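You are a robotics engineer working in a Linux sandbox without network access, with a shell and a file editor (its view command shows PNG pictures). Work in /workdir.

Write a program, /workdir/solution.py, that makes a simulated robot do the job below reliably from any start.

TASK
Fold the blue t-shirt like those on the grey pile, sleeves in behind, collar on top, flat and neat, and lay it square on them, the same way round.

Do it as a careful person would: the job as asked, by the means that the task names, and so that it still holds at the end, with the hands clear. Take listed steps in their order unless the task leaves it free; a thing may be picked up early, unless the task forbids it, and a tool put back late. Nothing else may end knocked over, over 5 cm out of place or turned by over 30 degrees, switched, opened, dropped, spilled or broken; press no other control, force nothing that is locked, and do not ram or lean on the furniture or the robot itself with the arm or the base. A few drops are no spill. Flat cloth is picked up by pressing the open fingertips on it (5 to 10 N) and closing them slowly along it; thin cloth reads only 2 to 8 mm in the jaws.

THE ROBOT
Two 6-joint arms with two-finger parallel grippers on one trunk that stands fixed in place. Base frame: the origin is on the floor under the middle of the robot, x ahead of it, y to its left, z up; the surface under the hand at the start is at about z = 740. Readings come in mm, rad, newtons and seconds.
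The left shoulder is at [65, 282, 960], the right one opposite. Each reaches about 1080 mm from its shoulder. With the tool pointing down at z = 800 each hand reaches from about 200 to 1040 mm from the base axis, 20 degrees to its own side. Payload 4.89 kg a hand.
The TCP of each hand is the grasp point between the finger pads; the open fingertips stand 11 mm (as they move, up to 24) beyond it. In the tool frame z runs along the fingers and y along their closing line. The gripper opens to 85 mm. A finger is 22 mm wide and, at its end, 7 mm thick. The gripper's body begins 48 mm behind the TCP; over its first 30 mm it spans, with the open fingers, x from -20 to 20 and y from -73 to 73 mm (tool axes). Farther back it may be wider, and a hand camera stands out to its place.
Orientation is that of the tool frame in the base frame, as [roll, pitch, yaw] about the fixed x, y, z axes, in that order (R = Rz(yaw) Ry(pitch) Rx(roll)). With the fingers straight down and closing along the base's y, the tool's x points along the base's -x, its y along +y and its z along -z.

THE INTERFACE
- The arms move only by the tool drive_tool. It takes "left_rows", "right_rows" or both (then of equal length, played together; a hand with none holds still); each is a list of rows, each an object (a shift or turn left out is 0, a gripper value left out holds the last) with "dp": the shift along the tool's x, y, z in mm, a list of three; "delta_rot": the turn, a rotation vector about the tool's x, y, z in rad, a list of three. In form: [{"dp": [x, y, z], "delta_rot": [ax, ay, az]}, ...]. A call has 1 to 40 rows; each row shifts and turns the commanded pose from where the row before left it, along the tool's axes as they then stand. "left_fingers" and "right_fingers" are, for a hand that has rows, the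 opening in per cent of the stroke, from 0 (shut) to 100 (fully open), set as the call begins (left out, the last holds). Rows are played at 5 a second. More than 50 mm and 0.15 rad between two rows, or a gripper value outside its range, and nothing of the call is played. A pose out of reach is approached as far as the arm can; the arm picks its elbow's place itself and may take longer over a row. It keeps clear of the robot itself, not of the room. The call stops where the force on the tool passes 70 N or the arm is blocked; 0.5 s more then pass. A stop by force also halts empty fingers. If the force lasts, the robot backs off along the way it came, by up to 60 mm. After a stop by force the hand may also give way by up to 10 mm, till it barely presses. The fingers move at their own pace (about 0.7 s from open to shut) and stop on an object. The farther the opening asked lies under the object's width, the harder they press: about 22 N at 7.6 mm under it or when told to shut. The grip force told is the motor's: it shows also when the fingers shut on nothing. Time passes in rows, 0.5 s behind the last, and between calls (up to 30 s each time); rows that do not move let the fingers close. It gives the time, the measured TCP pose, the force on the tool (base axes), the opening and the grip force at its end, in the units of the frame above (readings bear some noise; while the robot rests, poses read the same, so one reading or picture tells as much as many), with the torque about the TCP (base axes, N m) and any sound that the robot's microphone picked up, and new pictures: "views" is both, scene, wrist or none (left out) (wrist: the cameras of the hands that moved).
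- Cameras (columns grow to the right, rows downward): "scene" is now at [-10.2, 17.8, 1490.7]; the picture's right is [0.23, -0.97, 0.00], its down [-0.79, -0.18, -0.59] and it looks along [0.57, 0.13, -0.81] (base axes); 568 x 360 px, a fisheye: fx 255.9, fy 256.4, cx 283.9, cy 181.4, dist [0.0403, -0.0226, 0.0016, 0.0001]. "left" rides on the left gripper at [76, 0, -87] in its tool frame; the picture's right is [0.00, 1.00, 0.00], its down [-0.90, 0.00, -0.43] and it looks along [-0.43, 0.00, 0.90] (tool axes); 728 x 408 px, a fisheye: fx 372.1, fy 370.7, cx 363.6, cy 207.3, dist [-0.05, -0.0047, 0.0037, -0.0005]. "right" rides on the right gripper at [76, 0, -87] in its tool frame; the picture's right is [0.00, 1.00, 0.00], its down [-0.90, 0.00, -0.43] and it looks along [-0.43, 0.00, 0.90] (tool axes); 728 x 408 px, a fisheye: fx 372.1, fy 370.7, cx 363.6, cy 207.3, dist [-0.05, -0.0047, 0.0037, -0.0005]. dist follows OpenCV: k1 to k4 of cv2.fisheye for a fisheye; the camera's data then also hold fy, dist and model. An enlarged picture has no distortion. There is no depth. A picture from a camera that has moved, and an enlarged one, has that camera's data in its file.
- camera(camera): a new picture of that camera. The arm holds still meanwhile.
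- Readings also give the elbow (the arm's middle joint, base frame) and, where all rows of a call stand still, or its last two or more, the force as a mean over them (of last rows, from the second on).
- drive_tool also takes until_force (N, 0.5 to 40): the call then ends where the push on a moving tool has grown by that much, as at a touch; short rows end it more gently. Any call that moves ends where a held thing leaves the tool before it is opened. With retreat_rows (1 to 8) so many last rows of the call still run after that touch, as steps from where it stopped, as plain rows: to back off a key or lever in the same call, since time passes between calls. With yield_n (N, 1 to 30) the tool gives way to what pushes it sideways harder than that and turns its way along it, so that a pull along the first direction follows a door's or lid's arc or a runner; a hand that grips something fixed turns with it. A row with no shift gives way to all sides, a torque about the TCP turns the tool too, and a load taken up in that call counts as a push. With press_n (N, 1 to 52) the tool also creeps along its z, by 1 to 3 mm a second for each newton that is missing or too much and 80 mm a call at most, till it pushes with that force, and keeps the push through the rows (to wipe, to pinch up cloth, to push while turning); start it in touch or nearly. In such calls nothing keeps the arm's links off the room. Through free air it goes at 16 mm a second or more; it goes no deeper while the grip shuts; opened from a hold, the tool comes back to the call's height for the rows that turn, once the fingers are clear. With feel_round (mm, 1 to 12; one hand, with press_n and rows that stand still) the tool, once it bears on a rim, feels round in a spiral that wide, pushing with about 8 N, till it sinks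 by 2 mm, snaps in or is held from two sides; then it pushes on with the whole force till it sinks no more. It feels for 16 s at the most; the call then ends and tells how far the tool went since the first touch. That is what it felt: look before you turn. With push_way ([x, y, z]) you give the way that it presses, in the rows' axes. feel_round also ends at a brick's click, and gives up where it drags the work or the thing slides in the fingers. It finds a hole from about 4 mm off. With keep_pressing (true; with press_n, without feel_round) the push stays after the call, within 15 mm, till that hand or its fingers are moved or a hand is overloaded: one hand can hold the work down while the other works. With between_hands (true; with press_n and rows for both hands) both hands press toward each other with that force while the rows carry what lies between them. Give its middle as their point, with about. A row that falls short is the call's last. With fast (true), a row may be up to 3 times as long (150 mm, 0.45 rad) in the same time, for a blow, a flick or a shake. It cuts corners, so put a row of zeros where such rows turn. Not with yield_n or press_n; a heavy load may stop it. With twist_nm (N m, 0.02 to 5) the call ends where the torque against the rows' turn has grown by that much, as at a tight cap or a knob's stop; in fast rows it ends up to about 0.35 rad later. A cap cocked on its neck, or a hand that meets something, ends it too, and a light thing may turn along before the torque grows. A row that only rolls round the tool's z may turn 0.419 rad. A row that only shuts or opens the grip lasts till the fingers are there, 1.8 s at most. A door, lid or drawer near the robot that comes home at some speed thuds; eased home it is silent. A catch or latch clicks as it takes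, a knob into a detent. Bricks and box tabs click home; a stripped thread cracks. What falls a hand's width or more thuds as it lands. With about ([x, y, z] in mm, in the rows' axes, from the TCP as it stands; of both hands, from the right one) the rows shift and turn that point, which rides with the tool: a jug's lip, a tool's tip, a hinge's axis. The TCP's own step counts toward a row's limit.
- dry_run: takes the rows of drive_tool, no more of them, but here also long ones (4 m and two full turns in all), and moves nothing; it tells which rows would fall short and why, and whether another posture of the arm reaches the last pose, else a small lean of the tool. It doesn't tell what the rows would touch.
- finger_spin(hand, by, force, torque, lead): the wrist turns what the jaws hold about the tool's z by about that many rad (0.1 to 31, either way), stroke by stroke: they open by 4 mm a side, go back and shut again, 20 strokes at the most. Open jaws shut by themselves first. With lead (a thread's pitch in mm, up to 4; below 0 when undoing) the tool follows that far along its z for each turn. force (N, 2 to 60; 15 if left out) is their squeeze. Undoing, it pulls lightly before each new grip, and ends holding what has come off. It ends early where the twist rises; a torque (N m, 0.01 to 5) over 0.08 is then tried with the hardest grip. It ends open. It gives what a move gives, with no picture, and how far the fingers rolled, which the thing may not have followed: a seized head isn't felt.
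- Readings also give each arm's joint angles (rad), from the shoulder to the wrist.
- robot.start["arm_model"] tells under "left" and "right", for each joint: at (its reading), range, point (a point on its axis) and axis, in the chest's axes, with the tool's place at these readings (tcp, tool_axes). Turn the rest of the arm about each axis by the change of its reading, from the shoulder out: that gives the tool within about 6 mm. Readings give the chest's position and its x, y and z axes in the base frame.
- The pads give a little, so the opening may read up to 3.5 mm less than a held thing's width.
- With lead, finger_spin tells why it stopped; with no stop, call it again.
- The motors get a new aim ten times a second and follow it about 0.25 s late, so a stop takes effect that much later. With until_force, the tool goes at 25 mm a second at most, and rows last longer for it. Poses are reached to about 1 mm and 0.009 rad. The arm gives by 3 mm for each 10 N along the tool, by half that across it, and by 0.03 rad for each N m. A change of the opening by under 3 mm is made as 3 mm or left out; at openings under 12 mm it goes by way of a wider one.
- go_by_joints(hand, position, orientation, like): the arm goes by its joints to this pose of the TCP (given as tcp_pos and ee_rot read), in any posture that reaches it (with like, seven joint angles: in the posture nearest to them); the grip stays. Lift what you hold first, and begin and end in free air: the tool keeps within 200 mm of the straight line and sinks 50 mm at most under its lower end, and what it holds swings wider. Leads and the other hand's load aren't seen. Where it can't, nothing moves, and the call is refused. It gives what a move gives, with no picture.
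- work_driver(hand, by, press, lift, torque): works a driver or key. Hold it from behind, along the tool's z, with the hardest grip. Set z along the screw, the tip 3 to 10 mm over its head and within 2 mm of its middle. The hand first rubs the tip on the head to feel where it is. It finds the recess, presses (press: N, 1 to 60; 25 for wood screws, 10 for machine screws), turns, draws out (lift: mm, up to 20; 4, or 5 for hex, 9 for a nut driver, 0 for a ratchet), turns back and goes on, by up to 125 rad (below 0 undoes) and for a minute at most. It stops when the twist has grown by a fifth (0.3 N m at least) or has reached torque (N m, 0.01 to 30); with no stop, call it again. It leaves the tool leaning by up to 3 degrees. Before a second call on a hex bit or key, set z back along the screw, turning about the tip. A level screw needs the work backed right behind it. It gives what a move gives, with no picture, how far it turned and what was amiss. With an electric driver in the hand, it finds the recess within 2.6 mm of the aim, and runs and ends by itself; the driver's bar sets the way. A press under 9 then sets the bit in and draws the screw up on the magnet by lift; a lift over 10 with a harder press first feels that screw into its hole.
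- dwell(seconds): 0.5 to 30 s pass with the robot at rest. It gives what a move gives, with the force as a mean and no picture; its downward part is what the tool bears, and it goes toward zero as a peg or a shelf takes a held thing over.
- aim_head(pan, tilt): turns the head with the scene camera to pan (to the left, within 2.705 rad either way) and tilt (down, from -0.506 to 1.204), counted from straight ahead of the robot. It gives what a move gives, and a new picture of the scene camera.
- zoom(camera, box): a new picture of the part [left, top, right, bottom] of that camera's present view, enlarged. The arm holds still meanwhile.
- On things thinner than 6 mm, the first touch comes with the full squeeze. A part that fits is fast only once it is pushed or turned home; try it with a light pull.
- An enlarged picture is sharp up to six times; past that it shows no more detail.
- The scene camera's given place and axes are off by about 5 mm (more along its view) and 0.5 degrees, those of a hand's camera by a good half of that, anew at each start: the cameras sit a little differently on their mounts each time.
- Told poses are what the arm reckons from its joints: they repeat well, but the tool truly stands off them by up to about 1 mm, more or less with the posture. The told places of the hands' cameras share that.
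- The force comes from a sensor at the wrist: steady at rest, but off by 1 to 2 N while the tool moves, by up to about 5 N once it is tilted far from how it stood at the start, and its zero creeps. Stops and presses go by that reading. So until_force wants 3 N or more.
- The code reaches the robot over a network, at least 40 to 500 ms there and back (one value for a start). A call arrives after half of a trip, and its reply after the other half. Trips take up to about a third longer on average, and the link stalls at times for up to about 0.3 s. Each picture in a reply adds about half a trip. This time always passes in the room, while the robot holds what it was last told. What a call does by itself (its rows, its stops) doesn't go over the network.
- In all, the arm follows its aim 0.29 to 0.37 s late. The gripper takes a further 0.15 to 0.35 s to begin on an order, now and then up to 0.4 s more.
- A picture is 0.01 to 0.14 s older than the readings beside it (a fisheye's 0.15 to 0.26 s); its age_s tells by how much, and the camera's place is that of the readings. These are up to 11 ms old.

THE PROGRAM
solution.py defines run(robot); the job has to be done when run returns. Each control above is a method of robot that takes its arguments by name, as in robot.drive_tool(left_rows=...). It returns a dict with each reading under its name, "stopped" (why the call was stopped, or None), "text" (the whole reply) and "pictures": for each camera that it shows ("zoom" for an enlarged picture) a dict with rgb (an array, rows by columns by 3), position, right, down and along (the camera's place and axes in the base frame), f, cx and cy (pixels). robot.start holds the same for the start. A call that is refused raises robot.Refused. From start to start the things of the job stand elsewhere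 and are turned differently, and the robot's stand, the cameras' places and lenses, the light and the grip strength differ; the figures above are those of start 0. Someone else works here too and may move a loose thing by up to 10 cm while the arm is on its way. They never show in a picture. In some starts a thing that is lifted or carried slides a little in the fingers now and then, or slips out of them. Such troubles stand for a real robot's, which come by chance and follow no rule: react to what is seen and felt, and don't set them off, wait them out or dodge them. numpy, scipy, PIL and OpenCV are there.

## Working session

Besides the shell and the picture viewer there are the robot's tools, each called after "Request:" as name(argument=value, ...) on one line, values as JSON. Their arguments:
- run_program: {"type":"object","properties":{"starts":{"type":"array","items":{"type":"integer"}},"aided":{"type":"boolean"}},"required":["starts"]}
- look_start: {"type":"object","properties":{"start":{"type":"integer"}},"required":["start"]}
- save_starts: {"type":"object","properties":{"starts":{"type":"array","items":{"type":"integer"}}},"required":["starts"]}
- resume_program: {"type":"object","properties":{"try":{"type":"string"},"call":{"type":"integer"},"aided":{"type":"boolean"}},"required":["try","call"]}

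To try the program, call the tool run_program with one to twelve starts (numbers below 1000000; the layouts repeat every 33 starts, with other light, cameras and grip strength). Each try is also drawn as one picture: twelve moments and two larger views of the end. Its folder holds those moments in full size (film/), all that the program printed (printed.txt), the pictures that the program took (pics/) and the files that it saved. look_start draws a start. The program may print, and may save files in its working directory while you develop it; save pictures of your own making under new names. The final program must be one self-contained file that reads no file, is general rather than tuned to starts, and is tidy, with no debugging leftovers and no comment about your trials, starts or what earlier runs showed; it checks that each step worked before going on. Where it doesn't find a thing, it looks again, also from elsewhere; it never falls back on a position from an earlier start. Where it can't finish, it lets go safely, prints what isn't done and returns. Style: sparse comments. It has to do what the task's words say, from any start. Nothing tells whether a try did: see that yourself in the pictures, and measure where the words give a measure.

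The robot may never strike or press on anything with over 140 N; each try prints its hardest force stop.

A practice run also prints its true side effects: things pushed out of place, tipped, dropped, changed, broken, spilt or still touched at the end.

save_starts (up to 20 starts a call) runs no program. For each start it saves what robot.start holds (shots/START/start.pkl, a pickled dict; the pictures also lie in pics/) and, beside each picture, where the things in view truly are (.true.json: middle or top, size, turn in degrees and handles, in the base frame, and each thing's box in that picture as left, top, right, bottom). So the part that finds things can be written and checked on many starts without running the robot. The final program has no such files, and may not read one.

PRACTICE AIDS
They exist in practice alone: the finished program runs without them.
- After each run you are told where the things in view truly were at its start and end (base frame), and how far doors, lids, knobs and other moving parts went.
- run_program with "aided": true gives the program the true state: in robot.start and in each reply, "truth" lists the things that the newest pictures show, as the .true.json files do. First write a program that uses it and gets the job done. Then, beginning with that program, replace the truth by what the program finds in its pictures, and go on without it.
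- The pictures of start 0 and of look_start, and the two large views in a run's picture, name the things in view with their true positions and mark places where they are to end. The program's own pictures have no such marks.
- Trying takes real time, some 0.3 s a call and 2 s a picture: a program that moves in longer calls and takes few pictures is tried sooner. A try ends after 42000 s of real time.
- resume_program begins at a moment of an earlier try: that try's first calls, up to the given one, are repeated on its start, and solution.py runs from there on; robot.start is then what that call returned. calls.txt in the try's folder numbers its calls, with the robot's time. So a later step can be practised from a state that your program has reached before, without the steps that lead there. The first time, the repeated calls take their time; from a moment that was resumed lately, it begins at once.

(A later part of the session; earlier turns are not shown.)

```bash
cd /workdir && wc -l solution.py && sed -n 1,420p solution.py
```

```text
1602 solution.py
"""Folds the blue t-shirt like those on the grey pile and lays it square on them.

The heap is hung from its corners until it lies flat and front up. Both sides and then the lower half are folded under,
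and the folded shirt is carried onto the pile, which is slid aside or into reach meanwhile and then put back.
Lengths are in mm, angles in rad and forces in N.
"""
from collections import namedtuple
from functools import partial
from itertools import islice, product

import cv2
import numpy as np
from scipy import ndimage, spatial
from scipy.spatial.transform import Rotation

HANDS = ("left", "right")
SIDE = {"left": 1.0, "right": -1.0}
UP = np.array([0.0, 0.0, 1.0])
TABLE, PILE_TOP, TUB_TOP = 740.0, 779.0, 815.0
WIDTH, FOLDED = 286.0, 372.0
# The sides open a little whenever the shirt hangs, so they are folded narrower: to this, at the shoulders and at the hem.
STRIP = np.array([241.0, 258.0])


def unit(v):
    v = np.asarray(v, float)
    return v / max(np.linalg.norm(v), 1e-9)


def heading(v):
    return float(np.arctan2(v[1], v[0]))


def way(angle):
    return np.array([np.cos(angle), np.sin(angle)])


def across(v):
    return np.array([-v[1], v[0]])


def spun(points, angle):
    return np.asarray(points) @ np.array([way(angle), across(way(angle))])


def wrap(angle):
    return (angle + np.pi) % (2 * np.pi) - np.pi


def at(xy, z):
    return np.array([xy[0], xy[1], z], float)


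def turn_between(a, b):
    return Rotation.from_matrix(a.T @ b).as_rotvec()


def other(hand):
    return "right" if hand == "left" else "left"


def dot(a, b):
    return np.sum(a * b, axis=-1)


def frame(v):
    """The tool's axes in one pose or many: fingers down, closing across the yaw, then leant along the lean vector."""
    lean = Rotation.from_rotvec(v[..., [5, 4, 3]] * [1, -1, 0])
    return (lean * Rotation.from_rotvec(v[..., 3:4] * UP)).as_matrix() * [-1, 1, -1]


class Arm:
    """Closed-form kinematics of one arm, elbow up."""

    UPPER, FORE, OFFSET, WRIST, HAND = 425.0, 392.2, 134.0, 100.0, 242.0

    def __init__(self, hand, start):
        model = start["arm_model"][hand]
        self.side = SIDE[hand]
        self.base = np.array(model["point"][0]) + np.array(start["chest position"])
        self.range = np.array(model["range"])[[0, 1, 3, 4, 5, 6]] + [0.08, -0.08]
        # Folded any tighter, the arm meets its own base.
        self.range[1, 0], self.range[2, 1] = -0.75, 2.68

    def bearing(self, p):
        x, y = (np.asarray(p)[..., :2] - self.base[:2]).T
        return np.arctan2(y, x) + self.side * np.arcsin(np.minimum(1.0, self.OFFSET / np.hypot(x, y)))

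    def solve(self, p, R):
        """Joint angles and the stretch that is left (mm, below 0 out of reach)."""
        x, z = R[..., 0], R[..., 2]
        wrist = p - self.HAND * z
        psi = self.bearing(wrist)
        e = np.stack([np.cos(psi), np.sin(psi), 0 * psi], -1)
        n = e[..., [1, 0, 2]] * [-1, 1, 0]
        a = np.cross(z, n)
        a /= np.linalg.norm(a, axis=-1, keepdims=True) + 1e-9
        v = wrist - self.WRIST * a - self.base
        r, h = dot(v, e), v[..., 2]
        span = np.hypot(r, h)
        elbow = np.arccos(np.clip((span**2 - self.UPPER**2 - self.FORE**2) / (2 * self.UPPER * self.FORE), -1, 1))
        shoulder = np.arctan2(r, h) - np.arctan2(self.FORE * np.sin(elbow), self.UPPER + self.FORE * np.cos(elbow))
        pitch = shoulder + elbow - np.arctan2(-a[..., 2], dot(a, e))
        swing = np.arccos(np.clip(-self.side * dot(z, n), -1, 1))
        roll = self.side * np.arctan2(dot(np.cross(a, x), z), -dot(a, x))
        return np.stack([-self.side * psi, shoulder, elbow, pitch, swing, roll], -1), self.UPPER + self.FORE - span

    def reaches(self, v, spare=12.0):
        q, stretch = self.solve(v[..., :3], frame(v))
        inside = np.all((q > self.range[:, 0]) & (q < self.range[:, 1]), axis=-1)
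        unwound = np.abs(self.side * v[..., 3] + q[..., 0] - q[..., 5]) < np.pi
        return inside & unwound & (stretch > spare) & (np.abs(np.sin(q[..., 4])) > 0.25)

    def balls(self, p, R):
        """Centres and radii of balls that cover the arm; the last one covers the fingers."""
        q, _ = self.solve(p, R)
        psi = -self.side * q[0]
        e, inward = at(way(psi), 0), -self.side * at(way(psi + np.pi / 2), 0)
        elbow = self.base + self.UPPER * (np.sin(q[1]) * e + np.cos(q[1]) * UP)
        wrist = p - self.HAND * R[:, 2]
        a = unit(np.cross(R[:, 2], -self.side * inward))
        knuckle = wrist - self.WRIST * a
        fore = knuckle - self.OFFSET * inward
        links = [(self.base, self.base + 160 * inward, 70), (self.base + 138 * inward, elbow + 138 * inward, 48),
                 (elbow - 10 * inward, elbow + 160 * inward, 66),
                 (elbow, fore, 44), (fore - 20 * inward, knuckle, 46), (knuckle - 25 * a, wrist, 46),
                 (wrist - 25 * R[:, 2], p - 125 * R[:, 2], 46), (p + R @ [0, -15, -105], p + R @ [0, 15, -105], 42),
                 (p + R @ [0, -52, -66], p + R @ [0, 52, -66], 22),
                 (p + R @ [76, -8, -105], p + R @ [76, 8, -105], 32), (p + R @ [0, -36, -36], p + R @ [0, 36, -36], 19)]
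        steps = [np.linspace(a, b, 2 + int(np.linalg.norm(b - a) / 45)) for a, b, _ in links]
        return np.vstack([*steps, p]), np.repeat([r for _, _, r in links] + [34], [len(s) for s in steps] + [1])


def pose(p, yaw, lean=(0.0, 0.0)):
    """A hand's pose as x, y, z, yaw and the lean vector, which blend linearly along a path."""
    lean = np.asarray(lean, float)
    return np.concatenate([np.broadcast_to([*p, yaw], (*lean.shape[:-1], 4)), lean], -1)


def tip_length(opening):
    """How far the fingertips stand beyond the TCP."""
    return 57.0 * np.cos(np.arcsin(opening / 114.0 - 0.1045)) - 32.7


def tipped(tip, yaw, lean=(0.0, 0.0), opening=5.0):
    """The pose that has the fingertips at tip."""
    v = pose(tip, yaw, lean)
    v[..., :3] -= tip_length(opening) * frame(v)[..., 2]
    return v


def raised(poses, by):
    return {h: v + [0, 0, by, 0, 0, 0] for h, v in poses.items()}


def between(a, b):
    """The gap between two arms' balls; the robot keeps a wider berth round its upper arms."""
    first, second = (radii + 40 * (radii > 47) for radii in (a[1], b[1]))
    return float(np.min(spatial.distance.cdist(a[0], b[0]) - first[:, None] - second))


class Body:
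    def __init__(self, robot):
        self.robot = robot
        self.state = robot.start
        self.arms = {h: Arm(h, robot.start) for h in HANDS}
        self.now = {h: self.measured(h, 0.0) for h in HANDS}

    def read(self, hand, name):
        return np.array(self.state[f"{hand}_{name}"], float)

    def measured(self, hand, near_yaw):
        R = Rotation.from_euler("xyz", self.read(hand, "ee_rot")).as_matrix()
        lean = np.arccos(np.clip(-R[2, 2], -1, 1)) * unit(R[:2, 2])
        yaw = turn_between(R, frame(pose(np.zeros(3), 0.0, lean)))[2]
        return pose(self.read(hand, "tcp_pos"), near_yaw + wrap(yaw - near_yaw), lean)

    def reaches(self, hand, v, spare=12.0):
        return self.arms[hand].reaches(v, spare)

    def balls(self, hand, v):
        return self.arms[hand].balls(v[:3], frame(v))

    def gap(self, poses):
        return between(*(self.balls(h, poses[h]) for h in HANDS))

    def tip(self, hand):
        return self.now[hand][:3] + tip_length(5.0) * frame(self.now[hand])[:, 2]

    def rows(self, hand, path):
        p = self.read(hand, "tcp_pos")
        R = Rotation.from_euler("xyz", self.read(hand, "ee_rot")).as_matrix()
        rows = []
        for v in path:
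            R1 = frame(v)
            rows.append({"dp": (R.T @ (v[:3] - p)).tolist(), "delta_rot": turn_between(R, R1).tolist()})
            p, R = v[:3], R1
        return rows

    def play(self, paths, **options):
        """Runs one pose a row; returns whether the hands got to the last."""
        count = len(next(iter(paths.values())))
        for first in range(0, count, 40):
            rows = {h + "_rows": self.rows(h, path[first:first + 40]) for h, path in paths.items()}
            fast = any(np.linalg.norm(r["dp"]) > 49 or np.linalg.norm(r["delta_rot"]) > 0.148
                       for each in rows.values() for r in each)
            extra = dict(options, fast=True) if fast else dict(options)
            if first + 40 < count:
                extra.pop("views", None)
            self.state = self.robot.drive_tool(**rows, **extra)
            short = False
            for h, path in paths.items():
                aim = path[min(first + 40, count) - 1]
                seen = self.measured(h, min(path, key=lambda v: np.linalg.norm(v[:3] - self.read(h, "tcp_pos")))[3])
                off = np.linalg.norm(seen[:3] - aim[:3])
                self.now[h] = aim.copy() if off < 3 else seen
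                short |= off > 14 and "press_n" not in options
            if self.state["stopped"] or short:
                return False
        return True

    def paths(self, legs, start=None):
        """Each leg maps hands to poses and may set its own speed (mm/s) or number of rows."""
        hands = [h for h in HANDS if any(h in leg for leg in legs)]
        last = {h: (start or self.now)[h] for h in hands}
        paths = {h: [] for h in hands}
        for leg in legs:
            step = leg.get("speed", 600) / 5
            goal = {h: np.asarray(leg.get(h, last[h]), float) for h in hands}
            count = leg.get("rows", 1)
            for h in hands:
                d = goal[h] - last[h]
                swing = (abs(d[3]) + np.hypot(d[4], d[5])) / np.clip(step / 300, 0.13, 0.4)
                count = max(count, int(np.ceil(max(np.linalg.norm(d[:3]) / step, swing))))
            for h in hands:
                paths[h] += [last[h] + (goal[h] - last[h]) * (i + 1) / count for i in range(count)]
            last = goal
        return paths


def project(picture, points):
    """Pixel coordinates of base-frame points, and which of them the picture shows."""
    d = np.asarray(points, np.float32) - np.asarray(picture["position"], np.float32)
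    x, y, z = (d @ np.asarray(picture[k], np.float32) for k in ("right", "down", "along"))
    if picture.get("model") == "fisheye":
        r = np.maximum(np.hypot(x, y), 1e-6)
        t = np.arctan2(r, z)
        k1, k2, k3, k4 = (float(k) for k in picture["dist"])
        t2 = t * t
        scale = t * (1 + t2 * (k1 + t2 * (k2 + t2 * (k3 + t2 * k4)))) / r
        ahead = t < 1.0
    else:
        scale = 1 / np.maximum(z, 1.0)
        ahead = z > 1
    u = float(picture["cx"]) + float(picture["f"]) * x * scale
    v = float(picture["cy"]) + float(picture.get("fy", picture["f"])) * y * scale
    rows, columns = picture["rgb"].shape[:2]
    return u, v, ahead & (u > 1) & (v > 1) & (u < columns - 2) & (v < rows - 2)


def disc(radius):
    size = 2 * max(1, int(round(radius))) + 1
    return cv2.getStructuringElement(cv2.MORPH_ELLIPSE, (size, size))


class Plan:
    """A picture seen from straight above on the plane of height z; rows run along x, columns along y."""

    def __init__(self, picture, low, high, z, cell=2.0, balls=None, part=1.0):
        self.low, self.cell, self.z = np.array(low, float), cell, z
        xs, ys = (np.arange(low[i], high[i], cell, dtype=np.float32) for i in (0, 1))
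        self.xy = np.stack(np.meshgrid(xs, ys, indexing="ij"), -1)
        points = np.dstack([self.xy, np.full(self.xy.shape[:2], z, np.float32)])
        u, v, self.seen = project(picture, points)
        if balls is not None:
            rays = points[::4, ::4] - np.asarray(picture["position"], np.float32)
            rays /= np.linalg.norm(rays, axis=2, keepdims=True)
            to = (balls[0] - picture["position"]).astype(np.float32)
            touch = np.sqrt(np.maximum((to**2).sum(1) - (balls[1] + 8)**2, 0))
            hidden = (rays @ to.T > touch).any(2)
            self.seen &= ~hidden.repeat(4, 0).repeat(4, 1)[:len(xs), :len(ys)]
        self.rgb = cv2.remap(picture["rgb"], u, v, cv2.INTER_LINEAR)
        soft = cv2.GaussianBlur(self.rgb.astype(np.float32), (0, 0), 1.0)
        logs, level = np.log(soft + 4), soft.max(2)
        yellow = (logs[..., 0] + logs[..., 1]) / 2 - logs[..., 2]
        self.light = logs[..., 1] - (np.percentile(logs[..., 1][self.seen], 88) if self.seen.any() else 0)
        bright = self.seen & (level < 246) & (self.light > -0.22)
        table = self.table_yellow(level[bright], yellow[bright], level) if bright.sum() > 40 else 0.1
        self.seen &= v < part * len(picture["rgb"])
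        # Yellowness against the table top: about -0.2 on the grey shirts and -0.5 on the blue one.
        self.tint = np.where(self.seen & (level < 246), yellow - table, 0)

    @staticmethod
    def table_yellow(levels, yellows, wanted):
        """The table top is the yellowest of the bright things, but it pales where it is overexposed."""
        bands = np.array_split(np.argsort(-levels), 8)
        tops = np.maximum.accumulate([np.median(yellows[band]) for band in bands])
        return np.interp(-wanted, [-levels[band].mean() for band in bands], tops)

    def index(self, xy):
        return (np.asarray(xy) - self.low) / self.cell

    def read(self, layer, xy):
        index = np.moveaxis(self.index(xy), -1, 0)
        values = ndimage.map_coordinates(layer, index.reshape(2, -1), order=1, mode="nearest", output=float)
        return values.reshape(index.shape[1:])

    def patch(self, mask, thin, least):
        """The largest connected part of the mask, without threads and holes, if it has the least area."""
        labels, count = ndimage.label(cv2.morphologyEx(mask.astype(np.uint8), cv2.MORPH_OPEN, disc(thin / self.cell)))
        sizes = np.bincount(labels.ravel())[1:]
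        if not count or sizes.max() * self.cell**2 < least:
            return None
        return ndimage.binary_fill_holes(labels == 1 + np.argmax(sizes))

    def blue(self, least=8000):
        core = (self.tint < -0.33) & (self.light < -0.3)
        rim = cv2.dilate(core.astype(np.uint8), disc(8 / self.cell)).astype(bool) & (self.tint < -0.25)
        mask = self.patch(rim, 3, least)
        return None if mask is None else Shape(self, mask)

    def grey(self, least=15000, where=True):
        mask = self.patch(where & (self.tint < -0.1) & (self.tint > -0.28) & (self.light < -0.3), 9, least)
        return None if mask is None else Shape(self, mask)

    def filled(self, points):
        mask = np.zeros(self.seen.shape, np.uint8)
        return cv2.fillConvexPoly(mask, cv2.convexHull(self.index(points)[:, ::-1].round().astype(np.int32)), 1) > 0

    def distance(self, mask):
        """Signed distance from the mask."""
        out, inside = (cv2.distanceTransform(m.astype(np.uint8), cv2.DIST_L2, 5) for m in (~mask, mask))
        return np.minimum(out - inside, 1000) * self.cell


def resampled(polygon, step):
    """Points and outward normals at even steps round a polygon."""
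    ring = np.vstack([polygon, polygon[:1]])
    if np.sum(ring[:-1, 0] * ring[1:, 1] - ring[1:, 0] * ring[:-1, 1]) < 0:
        ring = ring[::-1]
    run = np.r_[0, np.cumsum(np.linalg.norm(np.diff(ring, axis=0), axis=1))]
    points = np.stack([np.interp(np.arange(0, run[-1], step), run, ring[:, i]) for i in (0, 1)], 1)
    tangents = np.roll(points, -2, 0) - np.roll(points, 2, 0)
    return points, tangents[:, ::-1] * [1, -1] / np.maximum(np.linalg.norm(tangents, axis=1, keepdims=True), 1e-6)


class Shape:
    """A silhouette on a plan, with those parts of its outline that are real edges."""

    STEP = 4.0

    def __init__(self, plan, mask):
        self.plan, self.mask = plan, mask
        self.inside = plan.xy[mask]
        self.area, self.centre = mask.sum() * plan.cell**2, self.inside.mean(0)
        ring = max(cv2.findContours(mask.astype(np.uint8), cv2.RETR_EXTERNAL, cv2.CHAIN_APPROX_NONE)[0], key=len)
        ring = ndimage.gaussian_filter1d(ring[:, 0, ::-1] * plan.cell + plan.low, 1.2, axis=0, mode="wrap")
        points, normals = resampled(ring, self.STEP)
        real = plan.read(np.pad(plan.seen[2:-2, 2:-2], 2).astype(np.float32), points + 6 * normals) > 0.99
        self.points, self.normals = (points + plan.cell / 2 * normals)[real], normals[real]

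    def sharpness(self, points, radius=50):
        kernel = disc(radius / self.plan.cell).astype(np.float32)
        return 1 - 2 * self.plan.read(cv2.filter2D(self.mask.astype(np.float32), -1, kernel / kernel.sum()), points)

    def inward(self, tip, radius=50):
        return unit(self.inside[np.linalg.norm(self.inside - tip, axis=1) < radius].mean(0) - tip)

    def ends(self):
        apart = spatial.distance.cdist(self.points, self.points)
        return self.points[list(np.unravel_index(np.argmax(apart), apart.shape))]

    def tip(self, xy, outward, within):
        """The point near xy that stands out farthest; None where no such edge shows."""
        d = self.points - xy
        near = (np.linalg.norm(d, axis=1) < within) & (self.normals @ outward > 0.3)
        return self.points[near][np.argmax((d @ outward - 0.3 * np.abs(d @ across(outward)))[near])] if near.any() else None

    def edge(self, xy, direction, within=45):
        """How far beyond xy the edge that faces the direction lies; nan where there is none."""
        d = self.points - xy
        near = (np.abs(d @ across(direction)) < 9) & (np.abs(d @ direction) < within) & (self.normals @ direction > 0.3)
        return float(np.median(d[near] @ direction)) if near.any() else np.nan


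def votes(model, normals, weights, shape, angle, cell=8.0):
    """The shift at which most of the turned model lies on the outline, and its count."""
    i, j = np.nonzero(spun(normals, angle) @ shape.normals[::2].T > 0.97)
    if not len(i):
        return 0.0, np.zeros(2)
    shifts = shape.points[::2][j] - spun(model, angle)[i]
    low = shifts.min(0)
    bins = ((shifts - low) / cell).astype(int)
    size = bins.max(0) + 1
    counts = np.bincount(bins[:, 0] * size[1] + bins[:, 1], weights[i], minlength=size.prod()).reshape(size).astype(np.float32)
    counts = cv2.GaussianBlur(counts, (0, 0), 0.9, borderType=cv2.BORDER_CONSTANT)
    return float(counts.max()), low + (np.array(np.unravel_index(counts.argmax(), counts.shape)) + 0.5) * cell


def settle(model, normals, shape, shift, angle, turning=True):
    """Draws the model onto the outline; gives its shift, its angle and each point's distance from it."""
    tree = spatial.cKDTree(np.hstack([shape.points, 25 * shape.normals]))
    for scale in (16, 12, 9, 7, 5, 5, 5):
        p, n = spun(model, angle), spun(normals, angle)
        gap, j = tree.query(np.hstack([p + shift, 25 * n]))
        weight = 1 / (1 + (gap / scale)**2)**2
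        rows = np.c_[n, turning * (p[:, 0] * n[:, 1] - p[:, 1] * n[:, 0]) / 300]
        miss = np.sum((shape.points[j] - p - shift) * n, axis=1)
        step = np.linalg.solve(rows.T * weight @ rows + 3 * np.eye(3), rows.T @ (weight * miss))
        shift, angle = shift + step[:2], angle + step[2] / 300
    return shift, angle, tree.query(np.hstack([spun(model, angle) + shift, 25 * spun(normals, angle)]))[0]


def first_rim(coords, profile, seed, direction):
    """Where the table's wooden rim first shows on a tint profile, going out from the seed."""
    order = np.flatnonzero(direction * (coords - seed) > 0)[::direction]
    rise = profile[order] - ndimage.median_filter(profile[order], 25, origin=12, mode="nearest")
    hits = np.flatnonzero((rise > 0.04) & (profile[order] > 0.04))
    return float(coords[order[hits[0]]]) + 12 * direction if len(hits) else None
```

```bash
cd /workdir && sed -n 420,800p solution.py
```

```text
def table_edges(plan, seed):
    xs, ys = plan.xy[:, 0, 0], plan.xy[0, :, 1]
    band = np.percentile(plan.tint[:, np.abs(ys - seed[1]) < 400], 70, axis=1)
    return first_rim(xs, band, seed[0], -1), first_rim(xs, band, seed[0], 1)


def table_end(plan, seed):
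    return first_rim(plan.xy[0, :, 1], np.percentile(plan.tint[15:-22], 70, axis=0), seed, -1)


class Place:
    """Where a folded shirt lies: its middle and the direction of its collar end."""

    def __init__(self, centre, collar):
        self.centre, self.collar = centre, collar

    def at(self, aside, along):
        return self.centre + np.multiply.outer(along, self.collar) + np.multiply.outer(aside, across(self.collar))

    def own(self, xy):
        """How far points lie aside and along from the middle."""
        return (xy - self.centre) @ across(self.collar), (xy - self.centre) @ self.collar

    def corners(self):
        return self.at(np.array([1, 1, -1, -1]) * WIDTH / 2, np.array([1, -1, -1, 1]) * (FOLDED / 2 - 8))

    def moved(self, by):
        return Place(self.centre + by, self.collar)


class Folded(Place):
    """The place, width and length of a silhouette that is about rectangular."""

    def __init__(self, shape, collar=None):
        turns = np.exp(4j * np.arctan2(shape.normals[:, 1], shape.normals[:, 0]))
        mean = turns.mean()
        for _ in range(2):
            mean = turns[np.abs(np.angle(turns / mean)) < 0.9].mean()
        axes = [way(np.angle(mean) / 4 + k * np.pi / 2) for k in range(4)]
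        ends = [self.extent(shape, a) for a in axes]
        centre = axes[0] * (ends[0] - ends[2]) / 2 + axes[1] * (ends[1] - ends[3]) / 2
        first = int(ends[1] + ends[3] > ends[0] + ends[2])
        k = max((first, first + 2), key=lambda k: self.neck(shape, centre, axes[k])) if collar is None else int(np.argmax(axes @ collar))
        self.collar, self.notch, self.shape = axes[k], self.neck(shape, centre, axes[k]), shape
        self.width = ends[k - 1] + ends[k - 3]
        # The neck points stand out beyond the rest of the collar end.
        top, bottom = ends[k] + 17, -ends[k - 2]
        self.length = top - bottom
        self.centre = centre + self.collar * ((top + bottom) / 2 - centre @ self.collar)

    @staticmethod
    def extent(shape, axis):
        facing = shape.normals @ axis > 0.8
        return float(np.median(shape.points[facing] @ axis)) if facing.any() else float(np.max(shape.points @ axis))

    @staticmethod
    def neck(shape, centre, axis):
        along, aside = (shape.points - centre) @ axis, np.abs((shape.points - centre) @ across(axis))
        middle, points, shoulders = (along[(aside >= a) & (aside < b)].max(initial=0) for a, b in ((0, 25), (55, 95), (115, 135)))
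        return points - (middle + shoulders) / 2

    def like_pile(self):
        return abs(self.width - WIDTH) < 40 and abs(self.length - FOLDED) < 45 and self.shape.area > 0.8 * WIDTH * FOLDED

    def fault(self, widths, lengths):
        """What keeps the silhouette from being a neat folded shirt with a size in these ranges, if anything."""
        aside, along = self.own(self.shape.points)
        neck = (along > self.length / 2 - 45) & (np.abs(aside) < 105)
        peaks = [aside[part][np.argmax(along[part])] for part in (neck & (aside > 20), neck & (aside < -20)) if part.any()]
        if not (widths[0] < np.ptp(aside) < widths[1] and lengths[0] < np.ptp(along) < lengths[1]):
            return "its size is off"
        if self.shape.area < 0.84 * np.ptp(aside) * np.ptp(along):
            return "it is not square"
        if self.notch < 4 or len(peaks) < 2 or abs(sum(peaks)) > 50 or peaks[0] - peaks[1] < 105:
            return "its collar does not show in the middle"
        return None


# Half of the flat shirt's outline: down from the neck points, and aside from its middle.
HALF = np.array([[24, 0], [22, 25], [15, 52], [0, 75], [22, 100], [58, 205], [159, 370], [298, 298], [281, 252], [690, 245], [690, 0]], float)
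OUTLINE = np.vstack([HALF, HALF[-2:0:-1] * [1, -1]])
LENGTH = HALF[-1, 0]
STATIONS = np.arange(80.0, 660.0, 38.0)


class Pattern:
    """The flat shirt's outline, laid on a silhouette where it fits best."""

    MODEL, NORMALS = resampled(OUTLINE, 6.0)
    # The neck and the sleeves' ends tell more than the long straight edges do.
    WEIGHTS = np.select([MODEL[:, 0] < 32, np.abs(MODEL[:, 1]) > 260, MODEL[:, 0] < 290], [3.0, 1.6, 1.0], 0.6)

    def __init__(self, shape, near, expected=None):
        """Where the shirt has just been laid, expected gives the neck's place and the heading of the hem from it."""
        self.shape, self.near = shape, near
        angles = np.radians(np.arange(0, 360, 3))
        found = [votes(self.MODEL[::2], self.NORMALS[::2], self.WEIGHTS[::2], shape, a) for a in angles]
        counts = np.array([f[0] for f in found])
        peaks = np.flatnonzero(counts == ndimage.maximum_filter1d(counts, 5, mode="wrap"))
        guesses = [(found[k][1], angles[k]) for k in peaks[np.argsort(-counts[peaks])][:8]]
        fits = [settle(self.MODEL, self.NORMALS, shape, *guess) for guess in guesses + [expected] * bool(expected)]
        likely = lambda fit: bool(expected) and np.linalg.norm(fit[0] - expected[0]) < 90 and abs(wrap(fit[1] - expected[1])) < 0.4
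        self.origin, self.angle, self.gaps = best = max(fits, key=lambda fit: self.merit(fit) + 0.15 * likely(fit))
        self.quality, self.shown = self.merit(best), self.on_table(best)
        # The collar has to end in the middle, so the middle line is drawn through the neck as it lies.
        neck = (self.MODEL[:, 0] < 40) & (np.abs(self.MODEL[:, 1]) < 110)
        origin, _, gaps = settle(self.MODEL[neck], self.NORMALS[neck], shape, self.origin, self.angle, turning=False)
        if np.mean(gaps < 9) > 0.6 and np.linalg.norm(origin - self.origin) < 35:
            self.origin, self.angle = origin, heading(self.at(LENGTH, 0) - origin)
        self.down = way(self.angle)

    def on_table(self, fit):
        return (spun(self.MODEL, fit[1]) + fit[0])[:, 0] > self.near + 10

    def merit(self, fit):
        sample = spun(self.shape.inside[::len(self.shape.inside) // 300 + 1] - fit[0], -fit[1])
        outside = np.mean([cv2.pointPolygonTest(OUTLINE.astype(np.float32), tuple(map(float, p)), True) < -15 for p in sample])
        return np.average(np.where(self.on_table(fit), fit[2] < 11, 0.25), weights=self.WEIGHTS) - 0.5 * outside

    def at(self, down, aside):
        return self.origin + spun(np.stack(np.broadcast_arrays(down, aside), -1), self.angle)

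    def share(self, down=(-9, 999), aside=(-999, 999), within=12, overhang=False):
        """How much of that part of the outline shows in the silhouette or, if that is allowed, hangs over the table's edge."""
        d, a = self.MODEL.T
        good = np.where(self.shown, self.gaps < within, overhang)
        return float(np.mean(good[(d > down[0]) & (d < down[1]) & (a > min(aside)) & (a < max(aside))]))

    def corner(self):
        """A corner of the hem or of a sleeve that shows in the silhouette, if there is one."""
        for xy in np.vstack([HALF[[9, 6]], HALF[[9, 6]] * [1, -1]]):
            if self.share(xy[0] + np.array([-60, 60]), xy[1] + np.array([-60, 60]), 16) > 0.75:
                return self.at(*xy)
        return None

    def lies_open(self, side, hem=32):
        """Whether that side lies flat from the neck to the shoulder and round the hem corner."""
        parts = (((0, 62), (70, 185), 16), ((680, 999), (90, 235), hem), ((400, 660), (230, 270), 22))
        return all(self.share(down, np.multiply(aside, side), within, True) > 0.7 for down, aside, within in parts)

    def widths(self, side):
        """How far the silhouette reaches to that side, from the shoulder down to the hem."""
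        down, aside = spun(self.shape.points - self.origin, -self.angle).T
        return np.array([np.max(side * aside[np.abs(down - d) < 20], initial=0) for d in STATIONS])

    def neck_seam(self, picture):
        """How clearly the picture shows the deep neck seam that only the front has."""
        down, aside = np.mgrid[0:200, -130:130]
        u, v, _ = project(picture, np.dstack([self.at(down, aside), np.full(down.shape, self.shape.plan.z)]))
        grey = np.log(cv2.remap(picture["rgb"], u, v, cv2.INTER_CUBIC).mean(2, dtype=np.float32) + 4)
        lines = cv2.GaussianBlur(grey, (0, 0), 3.0) - cv2.GaussianBlur(grey, (0, 0), 1.0)
        lines = np.clip(lines / (1.5 * np.median(np.abs(lines[60:])) + 1e-6), -2, 3)
        t, wide, deep, skew = np.meshgrid(np.linspace(-1.05, 1.05, 60), np.arange(70, 92, 3), np.arange(62, 106, 1.5),
                                          np.arange(-24, 25, 3), indexing="ij")
        curves = [10 + deep * np.cos(t), 130 + wide * np.sin(t) + skew * np.cos(t)]
        return float(ndimage.map_coordinates(lines, curves, order=1).mean(0).max())


    """A step did not go as planned, and a new look has to decide what comes next."""


class Hopeless(Exception):
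    """The job cannot be finished."""


class Room:
    """What the head camera tells about the table and the things on it."""

    def __init__(self, robot, body):
        self.robot, self.body = robot, body
        self.error = np.zeros(2)
        self.near = self.far = self.right = self.pile = self.plan = None
        self.other = False

    def picture(self, reply, camera="scene"):
        picture = reply["pictures"][camera]
        return dict(picture, position=np.asarray(picture["position"], float) + at(self.error, 0))

    def hidden(self):
        return tuple(map(np.concatenate, zip(*(self.body.balls(h, self.body.now[h]) for h in HANDS))))

    def survey(self):
        """Finds the blue shirt, turns the head to it and finds the table's edges."""
        pan = self.robot.start["head pan, tilt"][0]
        for pan in (pan, 0.0, -0.6, 0.6):
            scene = self.picture(self.robot.aim_head(pan=float(pan), tilt=0.87))
            shirt = Plan(scene, (150, -1300), (1350, 1300), TABLE, 4.0, self.hidden()).blue()
            if shirt is None:
                continue
            pan = heading(shirt.centre + [100, -30])
            scene = self.picture(self.robot.aim_head(pan=float(pan), tilt=0.87))
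            plan = Plan(scene, shirt.centre - [520, 600], shirt.centre + [600, 600], TABLE, 4.0, self.hidden())
            near, far = table_edges(plan, shirt.centre)
            if self.near is None and near is not None and far is not None and far - near > 450:
                self.near, self.far, self.middle = near, far, float(shirt.centre[1])
                plan = Plan(scene, (near, self.middle - 1150), (far + 30, self.middle + 300), TABLE, 4.0, self.hidden())
                self.right = table_end(plan, self.middle - 550) or self.middle - 720
            if self.near is not None:
                return scene
        raise Hopeless("the blue shirt or the table was not found")

    def whole(self, z):
        return Plan(self.scene, (self.near, self.middle - 950), (self.far + 30, self.middle + 950), z, 4.0, self.hidden())

    def close(self, points, z, margin=70):
        """An enlarged plan of the place that the points cover."""
        low, high = points.min(0) - margin, points.max(0) + margin
        ring = points[cv2.convexHull(points.astype(np.float32), returnPoints=False)[:, 0]]
        ring = (ring[:, None] + margin * way(np.arange(8) * np.pi / 4).T).reshape(-1, 2)
        u, v, _ = project(self.scene, np.c_[ring, np.full(len(ring), z)])
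        rows, columns = self.scene["rgb"].shape[:2]
        box = [max(0, u.min()), max(0, v.min()), min(columns - 1, u.max()), min(rows - 1, v.max())]
        self.zoom = self.picture(self.robot.zoom(camera="scene", box=[int(c) for c in box]), "zoom")
        return Plan(self.zoom, (max(low[0], self.near), low[1]), high, z, 2.0, self.hidden())

    def update(self, scene):
        self.scene = scene
        plan = self.plan = self.whole(PILE_TOP - 17)
        self.grey = plan.grey()
        pile = np.zeros(plan.seen.shape, bool) if self.grey is None else self.grey.mask
        self.from_pile = plan.distance(pile if self.pile is None else pile | plan.filled(self.pile.corners()))
        high = self.whole(TUB_TOP - 5)
        cloth = cv2.dilate((high.tint < -0.13).astype(np.uint8) & (high.light < -0.4), disc(7)) > 0
        other = (ndimage.uniform_filter(high.tint, 3) < -0.036) & ~cloth & (high.xy[..., 0] < self.far - 125)
        other = (other | (self.other & (cloth | ~high.seen))) & (self.from_pile > 12)
        self.other = cv2.morphologyEx(other.astype(np.uint8), cv2.MORPH_OPEN, disc(7)) > 0
        # The wall shows through behind the tub, so its far part is taken as continued.
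        self.from_other = plan.distance(ndimage.maximum_filter1d(self.other, 21, axis=0, origin=10)) - 10

    def clearance(self, xy):
        return np.minimum(self.plan.read(self.from_pile, xy), self.plan.read(self.from_other, xy))

    def ground(self, xy):
        return PILE_TOP if self.plan.read(self.from_pile, xy) < 0 else TABLE

    def lowest(self, xy):
        """How low shut fingertips can go there without meeting anything."""
        layers = (self.from_other, TUB_TOP), (self.from_pile, PILE_TOP)
        return next((top + 10 for layer, top in layers if self.plan.read(layer, xy) < 20), TABLE)

    def off_walls(self, centres, radii, margin=8.0):
        if self.right is None:
            return True
        x, y = centres[:, 0], centres[:, 1]
        return not np.any((x + radii > self.far - margin) | ((y - radii < self.right + margin) & (x > 250)))

    def clear(self, centres, radii, pile=True):
        """Whether an arm's balls keep off the walls and, but for the fingers, off the table and what stands on it."""
        under = np.r_[centres[:-1, 2] - radii[:-1], np.inf]
        if not self.off_walls(centres, radii, 18.0) or under.min() < TABLE + 2:
            return False
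        for layer, top in ((self.from_other, TUB_TOP + 4), (self.from_pile, PILE_TOP + 4))[:1 + pile]:
            low = under < top
            if low.any() and np.any(self.plan.read(layer, centres[low, :2]) < radii[low]):
                return False
        return True


# A place to pinch, the heading of the closing line, the play in that heading, and for a point of cloth the way to its tip.
Spot = namedtuple("Spot", "xy line slack outward", defaults=(0.0, None))


class Hands:
    """Moves of one hand or both, checked against the reach, the room and each other."""

    PARKED = {"left": pose([420, 380, 1270], 0.0), "right": pose([380, -330, 1270], 0.0)}
    HOVER, PRESS = 210.0, 9.0
    # Distances from an arm's base between which a hand can pinch upright, and up to which it can leaning.
    NEAREST, UPRIGHT, LEANING = 335.0, 885.0, 995.0
    LEANS = np.array([[0, 0]] + [0.15 * k * way(a) for k in range(1, 10) for a in np.arange(12) * np.pi / 6])
    PITCHES = np.arange(-12, 13) * 0.1

    def __init__(self, robot):
        self.robot = robot
        self.body = Body(robot)
        self.room = Room(robot, self.body)
        self.holding = set()
        self.doubts = self.misses = self.berth = 0

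    def fits(self, hand, v, spare=12.0):
        return self.body.reaches(hand, v, spare) and self.room.clear(*self.body.balls(hand, v))

    def apart(self, poses, by=12.0):
        return len(poses) < 2 or self.body.gap(poses) > by + self.berth

    def free(self, legs, start=None):
        paths = self.body.paths(legs, start)
        poses = [dict(zip(paths, each)) for each in zip(*paths.values())]
        return all(all(self.fits(h, v, 2.0) for h, v in p.items()) and self.apart(p, 5.0) for p in poses)

    def held(self, hand, tip, yaw, before, roll, back):
        """Poses that point the fingers at tip from that far back, each with its cost and its balls, from those that lean least.

        With roll, the lean about the closing line stays at that, so that the cloth is not twisted in its own plane.
        """
        tip = at(tip, max(tip[2], self.room.lowest(tip[:2])))
        if roll is None:
            poses = tipped(tip, yaw, spun(self.LEANS, self.body.arms[hand].bearing(tip)))
        else:
            poses = tipped(tip, yaw, roll * way(yaw) + np.outer(self.PITCHES, across(way(yaw))))
            poses[:, 3] -= roll * self.PITCHES / 2
        poses[:, :3] -= back * frame(poses)[..., 2]
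        costs = np.linalg.norm(poses[:, 4:], axis=1) + 0.6 * np.linalg.norm(poses[:, 4:] - before, axis=1)
        for k in sorted(np.flatnonzero(self.body.reaches(hand, poses)), key=costs.take)[:40]:
            balls = self.body.balls(hand, poses[k])
            if self.room.clear(*balls):
                yield costs[k], poses[k], balls

    def poses(self, places, height, yaws, before=None, rolls=None, back=0.0):
        """Poses for fingertips at these places, leaning away from each other as far as they must."""
        for count in (1, 30):
            options = [self.held(h, at(xy, TABLE + height), yaws[h], before[h][4:] if before else (0, 0), rolls and rolls[h], back)
                       for h, xy in places.items()]
            options = [list(islice(each, count)) for each in options]
            if not all(options):
                break
            for choice in sorted(product(*options), key=lambda each: sum(c[0] + c[0]**2 for c in each)):
                if len(choice) < 2 or between(choice[0][2], choice[1][2]) > 15 + self.berth:
                    return {h: c[1] for h, c in zip(places, choice)}
        return None

    def legs(self, yaws, *ways, rolls=None):
        """Turns (fingertip places, height, twist, leg options) into legs; None if one is out of reach."""
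        legs = []
        for places, height, twist, options in ways:
            poses = self.poses(places, height, {h: yaws[h] + twist for h in places}, legs[-1] if legs else None, rolls)
            if poses is None:
                return None
            legs.append(dict(poses, **options))
        return legs

    def pinching(self, hand, spot, opening=42.0, above=5.0):
        """Poses on the spot that have both fingertips level, the best first."""
        own = self.body.arms[hand].bearing(spot.xy)
        prefer = own + 0.4 * SIDE[hand]
        ground = self.room.ground(spot.xy)
        options = []
        if np.linalg.norm(spot.xy - self.body.arms[hand].base[:2]) < self.NEAREST:
            return
        for off in np.arange(-6, 7) * 0.26:
            for yaw in own + wrap(spot.line + off + np.array([-0.5, 0.5]) * np.pi - own):
                fingers = spot.xy + np.outer([-1, 1], across(way(yaw))) * (opening / 2 + 4)
                if abs(off) > spot.slack or abs(yaw - own) > 2.8 or fingers[:, 0].min() < self.room.near + 4:
                    continue
                if ground > TABLE or self.room.clearance(fingers).min() > 6:
                    options += [(abs(off) + 0.8 * abs(lean) + 0.2 * abs(yaw - prefer), yaw, lean) for lean in np.arange(-6, 7) * 0.12]
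        for _, yaw, lean in sorted(options):
            v = tipped(at(spot.xy, ground + above + 11 * abs(np.sin(lean))), yaw, lean * way(yaw), opening)
            if self.fits(hand, v, 8.0) and self.fits(hand, v + [0, 0, 50, 0, 0, 0], 2.0):
                yield v

    def grips(self, spots, **how):
        """The ways to pinch all spots at once, each as the poses over them and on them."""
        options = [list(enumerate(islice(self.pinching(h, spot, **how), 20))) for h, spot in spots.items()]
        for choice in sorted(product(*options), key=lambda each: sum(rank for rank, _ in each)):
            low = {h: v for h, (_, v) in zip(spots, choice)}
            places, yaws = {h: s.xy for h, s in spots.items()}, {h: v[3] for h, v in low.items()}
            hover = self.apart(low) and self.poses(places, 0, yaws, low, back=self.HOVER)
            if hover and self.free([hover], raised(low, 50)):
                yield hover, low

    def go(self, *legs, **options):
        b = self.body
        paths = b.paths(legs)
        if len(paths) == 1:
            self.make_way(paths)
        if not all(self.room.off_walls(*b.balls(h, v), 0.0) for h, path in paths.items() for v in path):
            raise Again("the way is not clear")
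        arrived = b.play(paths, **options)
        self.berth = min(self.berth + 8 * ("other arm" in b.state["text"] and not arrived), 16)
        if not arrived and "until_force" not in options:
            raise Again(b.state["stopped"] or "the hands fell short")
        if any(b.read(h, "gripper_width") < 0.7 for h in self.holding):
            raise Again("the shirt slipped from the fingers")

    def aside(self, hand):
        return self.PARKED[hand] + [0, 240 * SIDE[hand], 60, 0, 0, 0]
```

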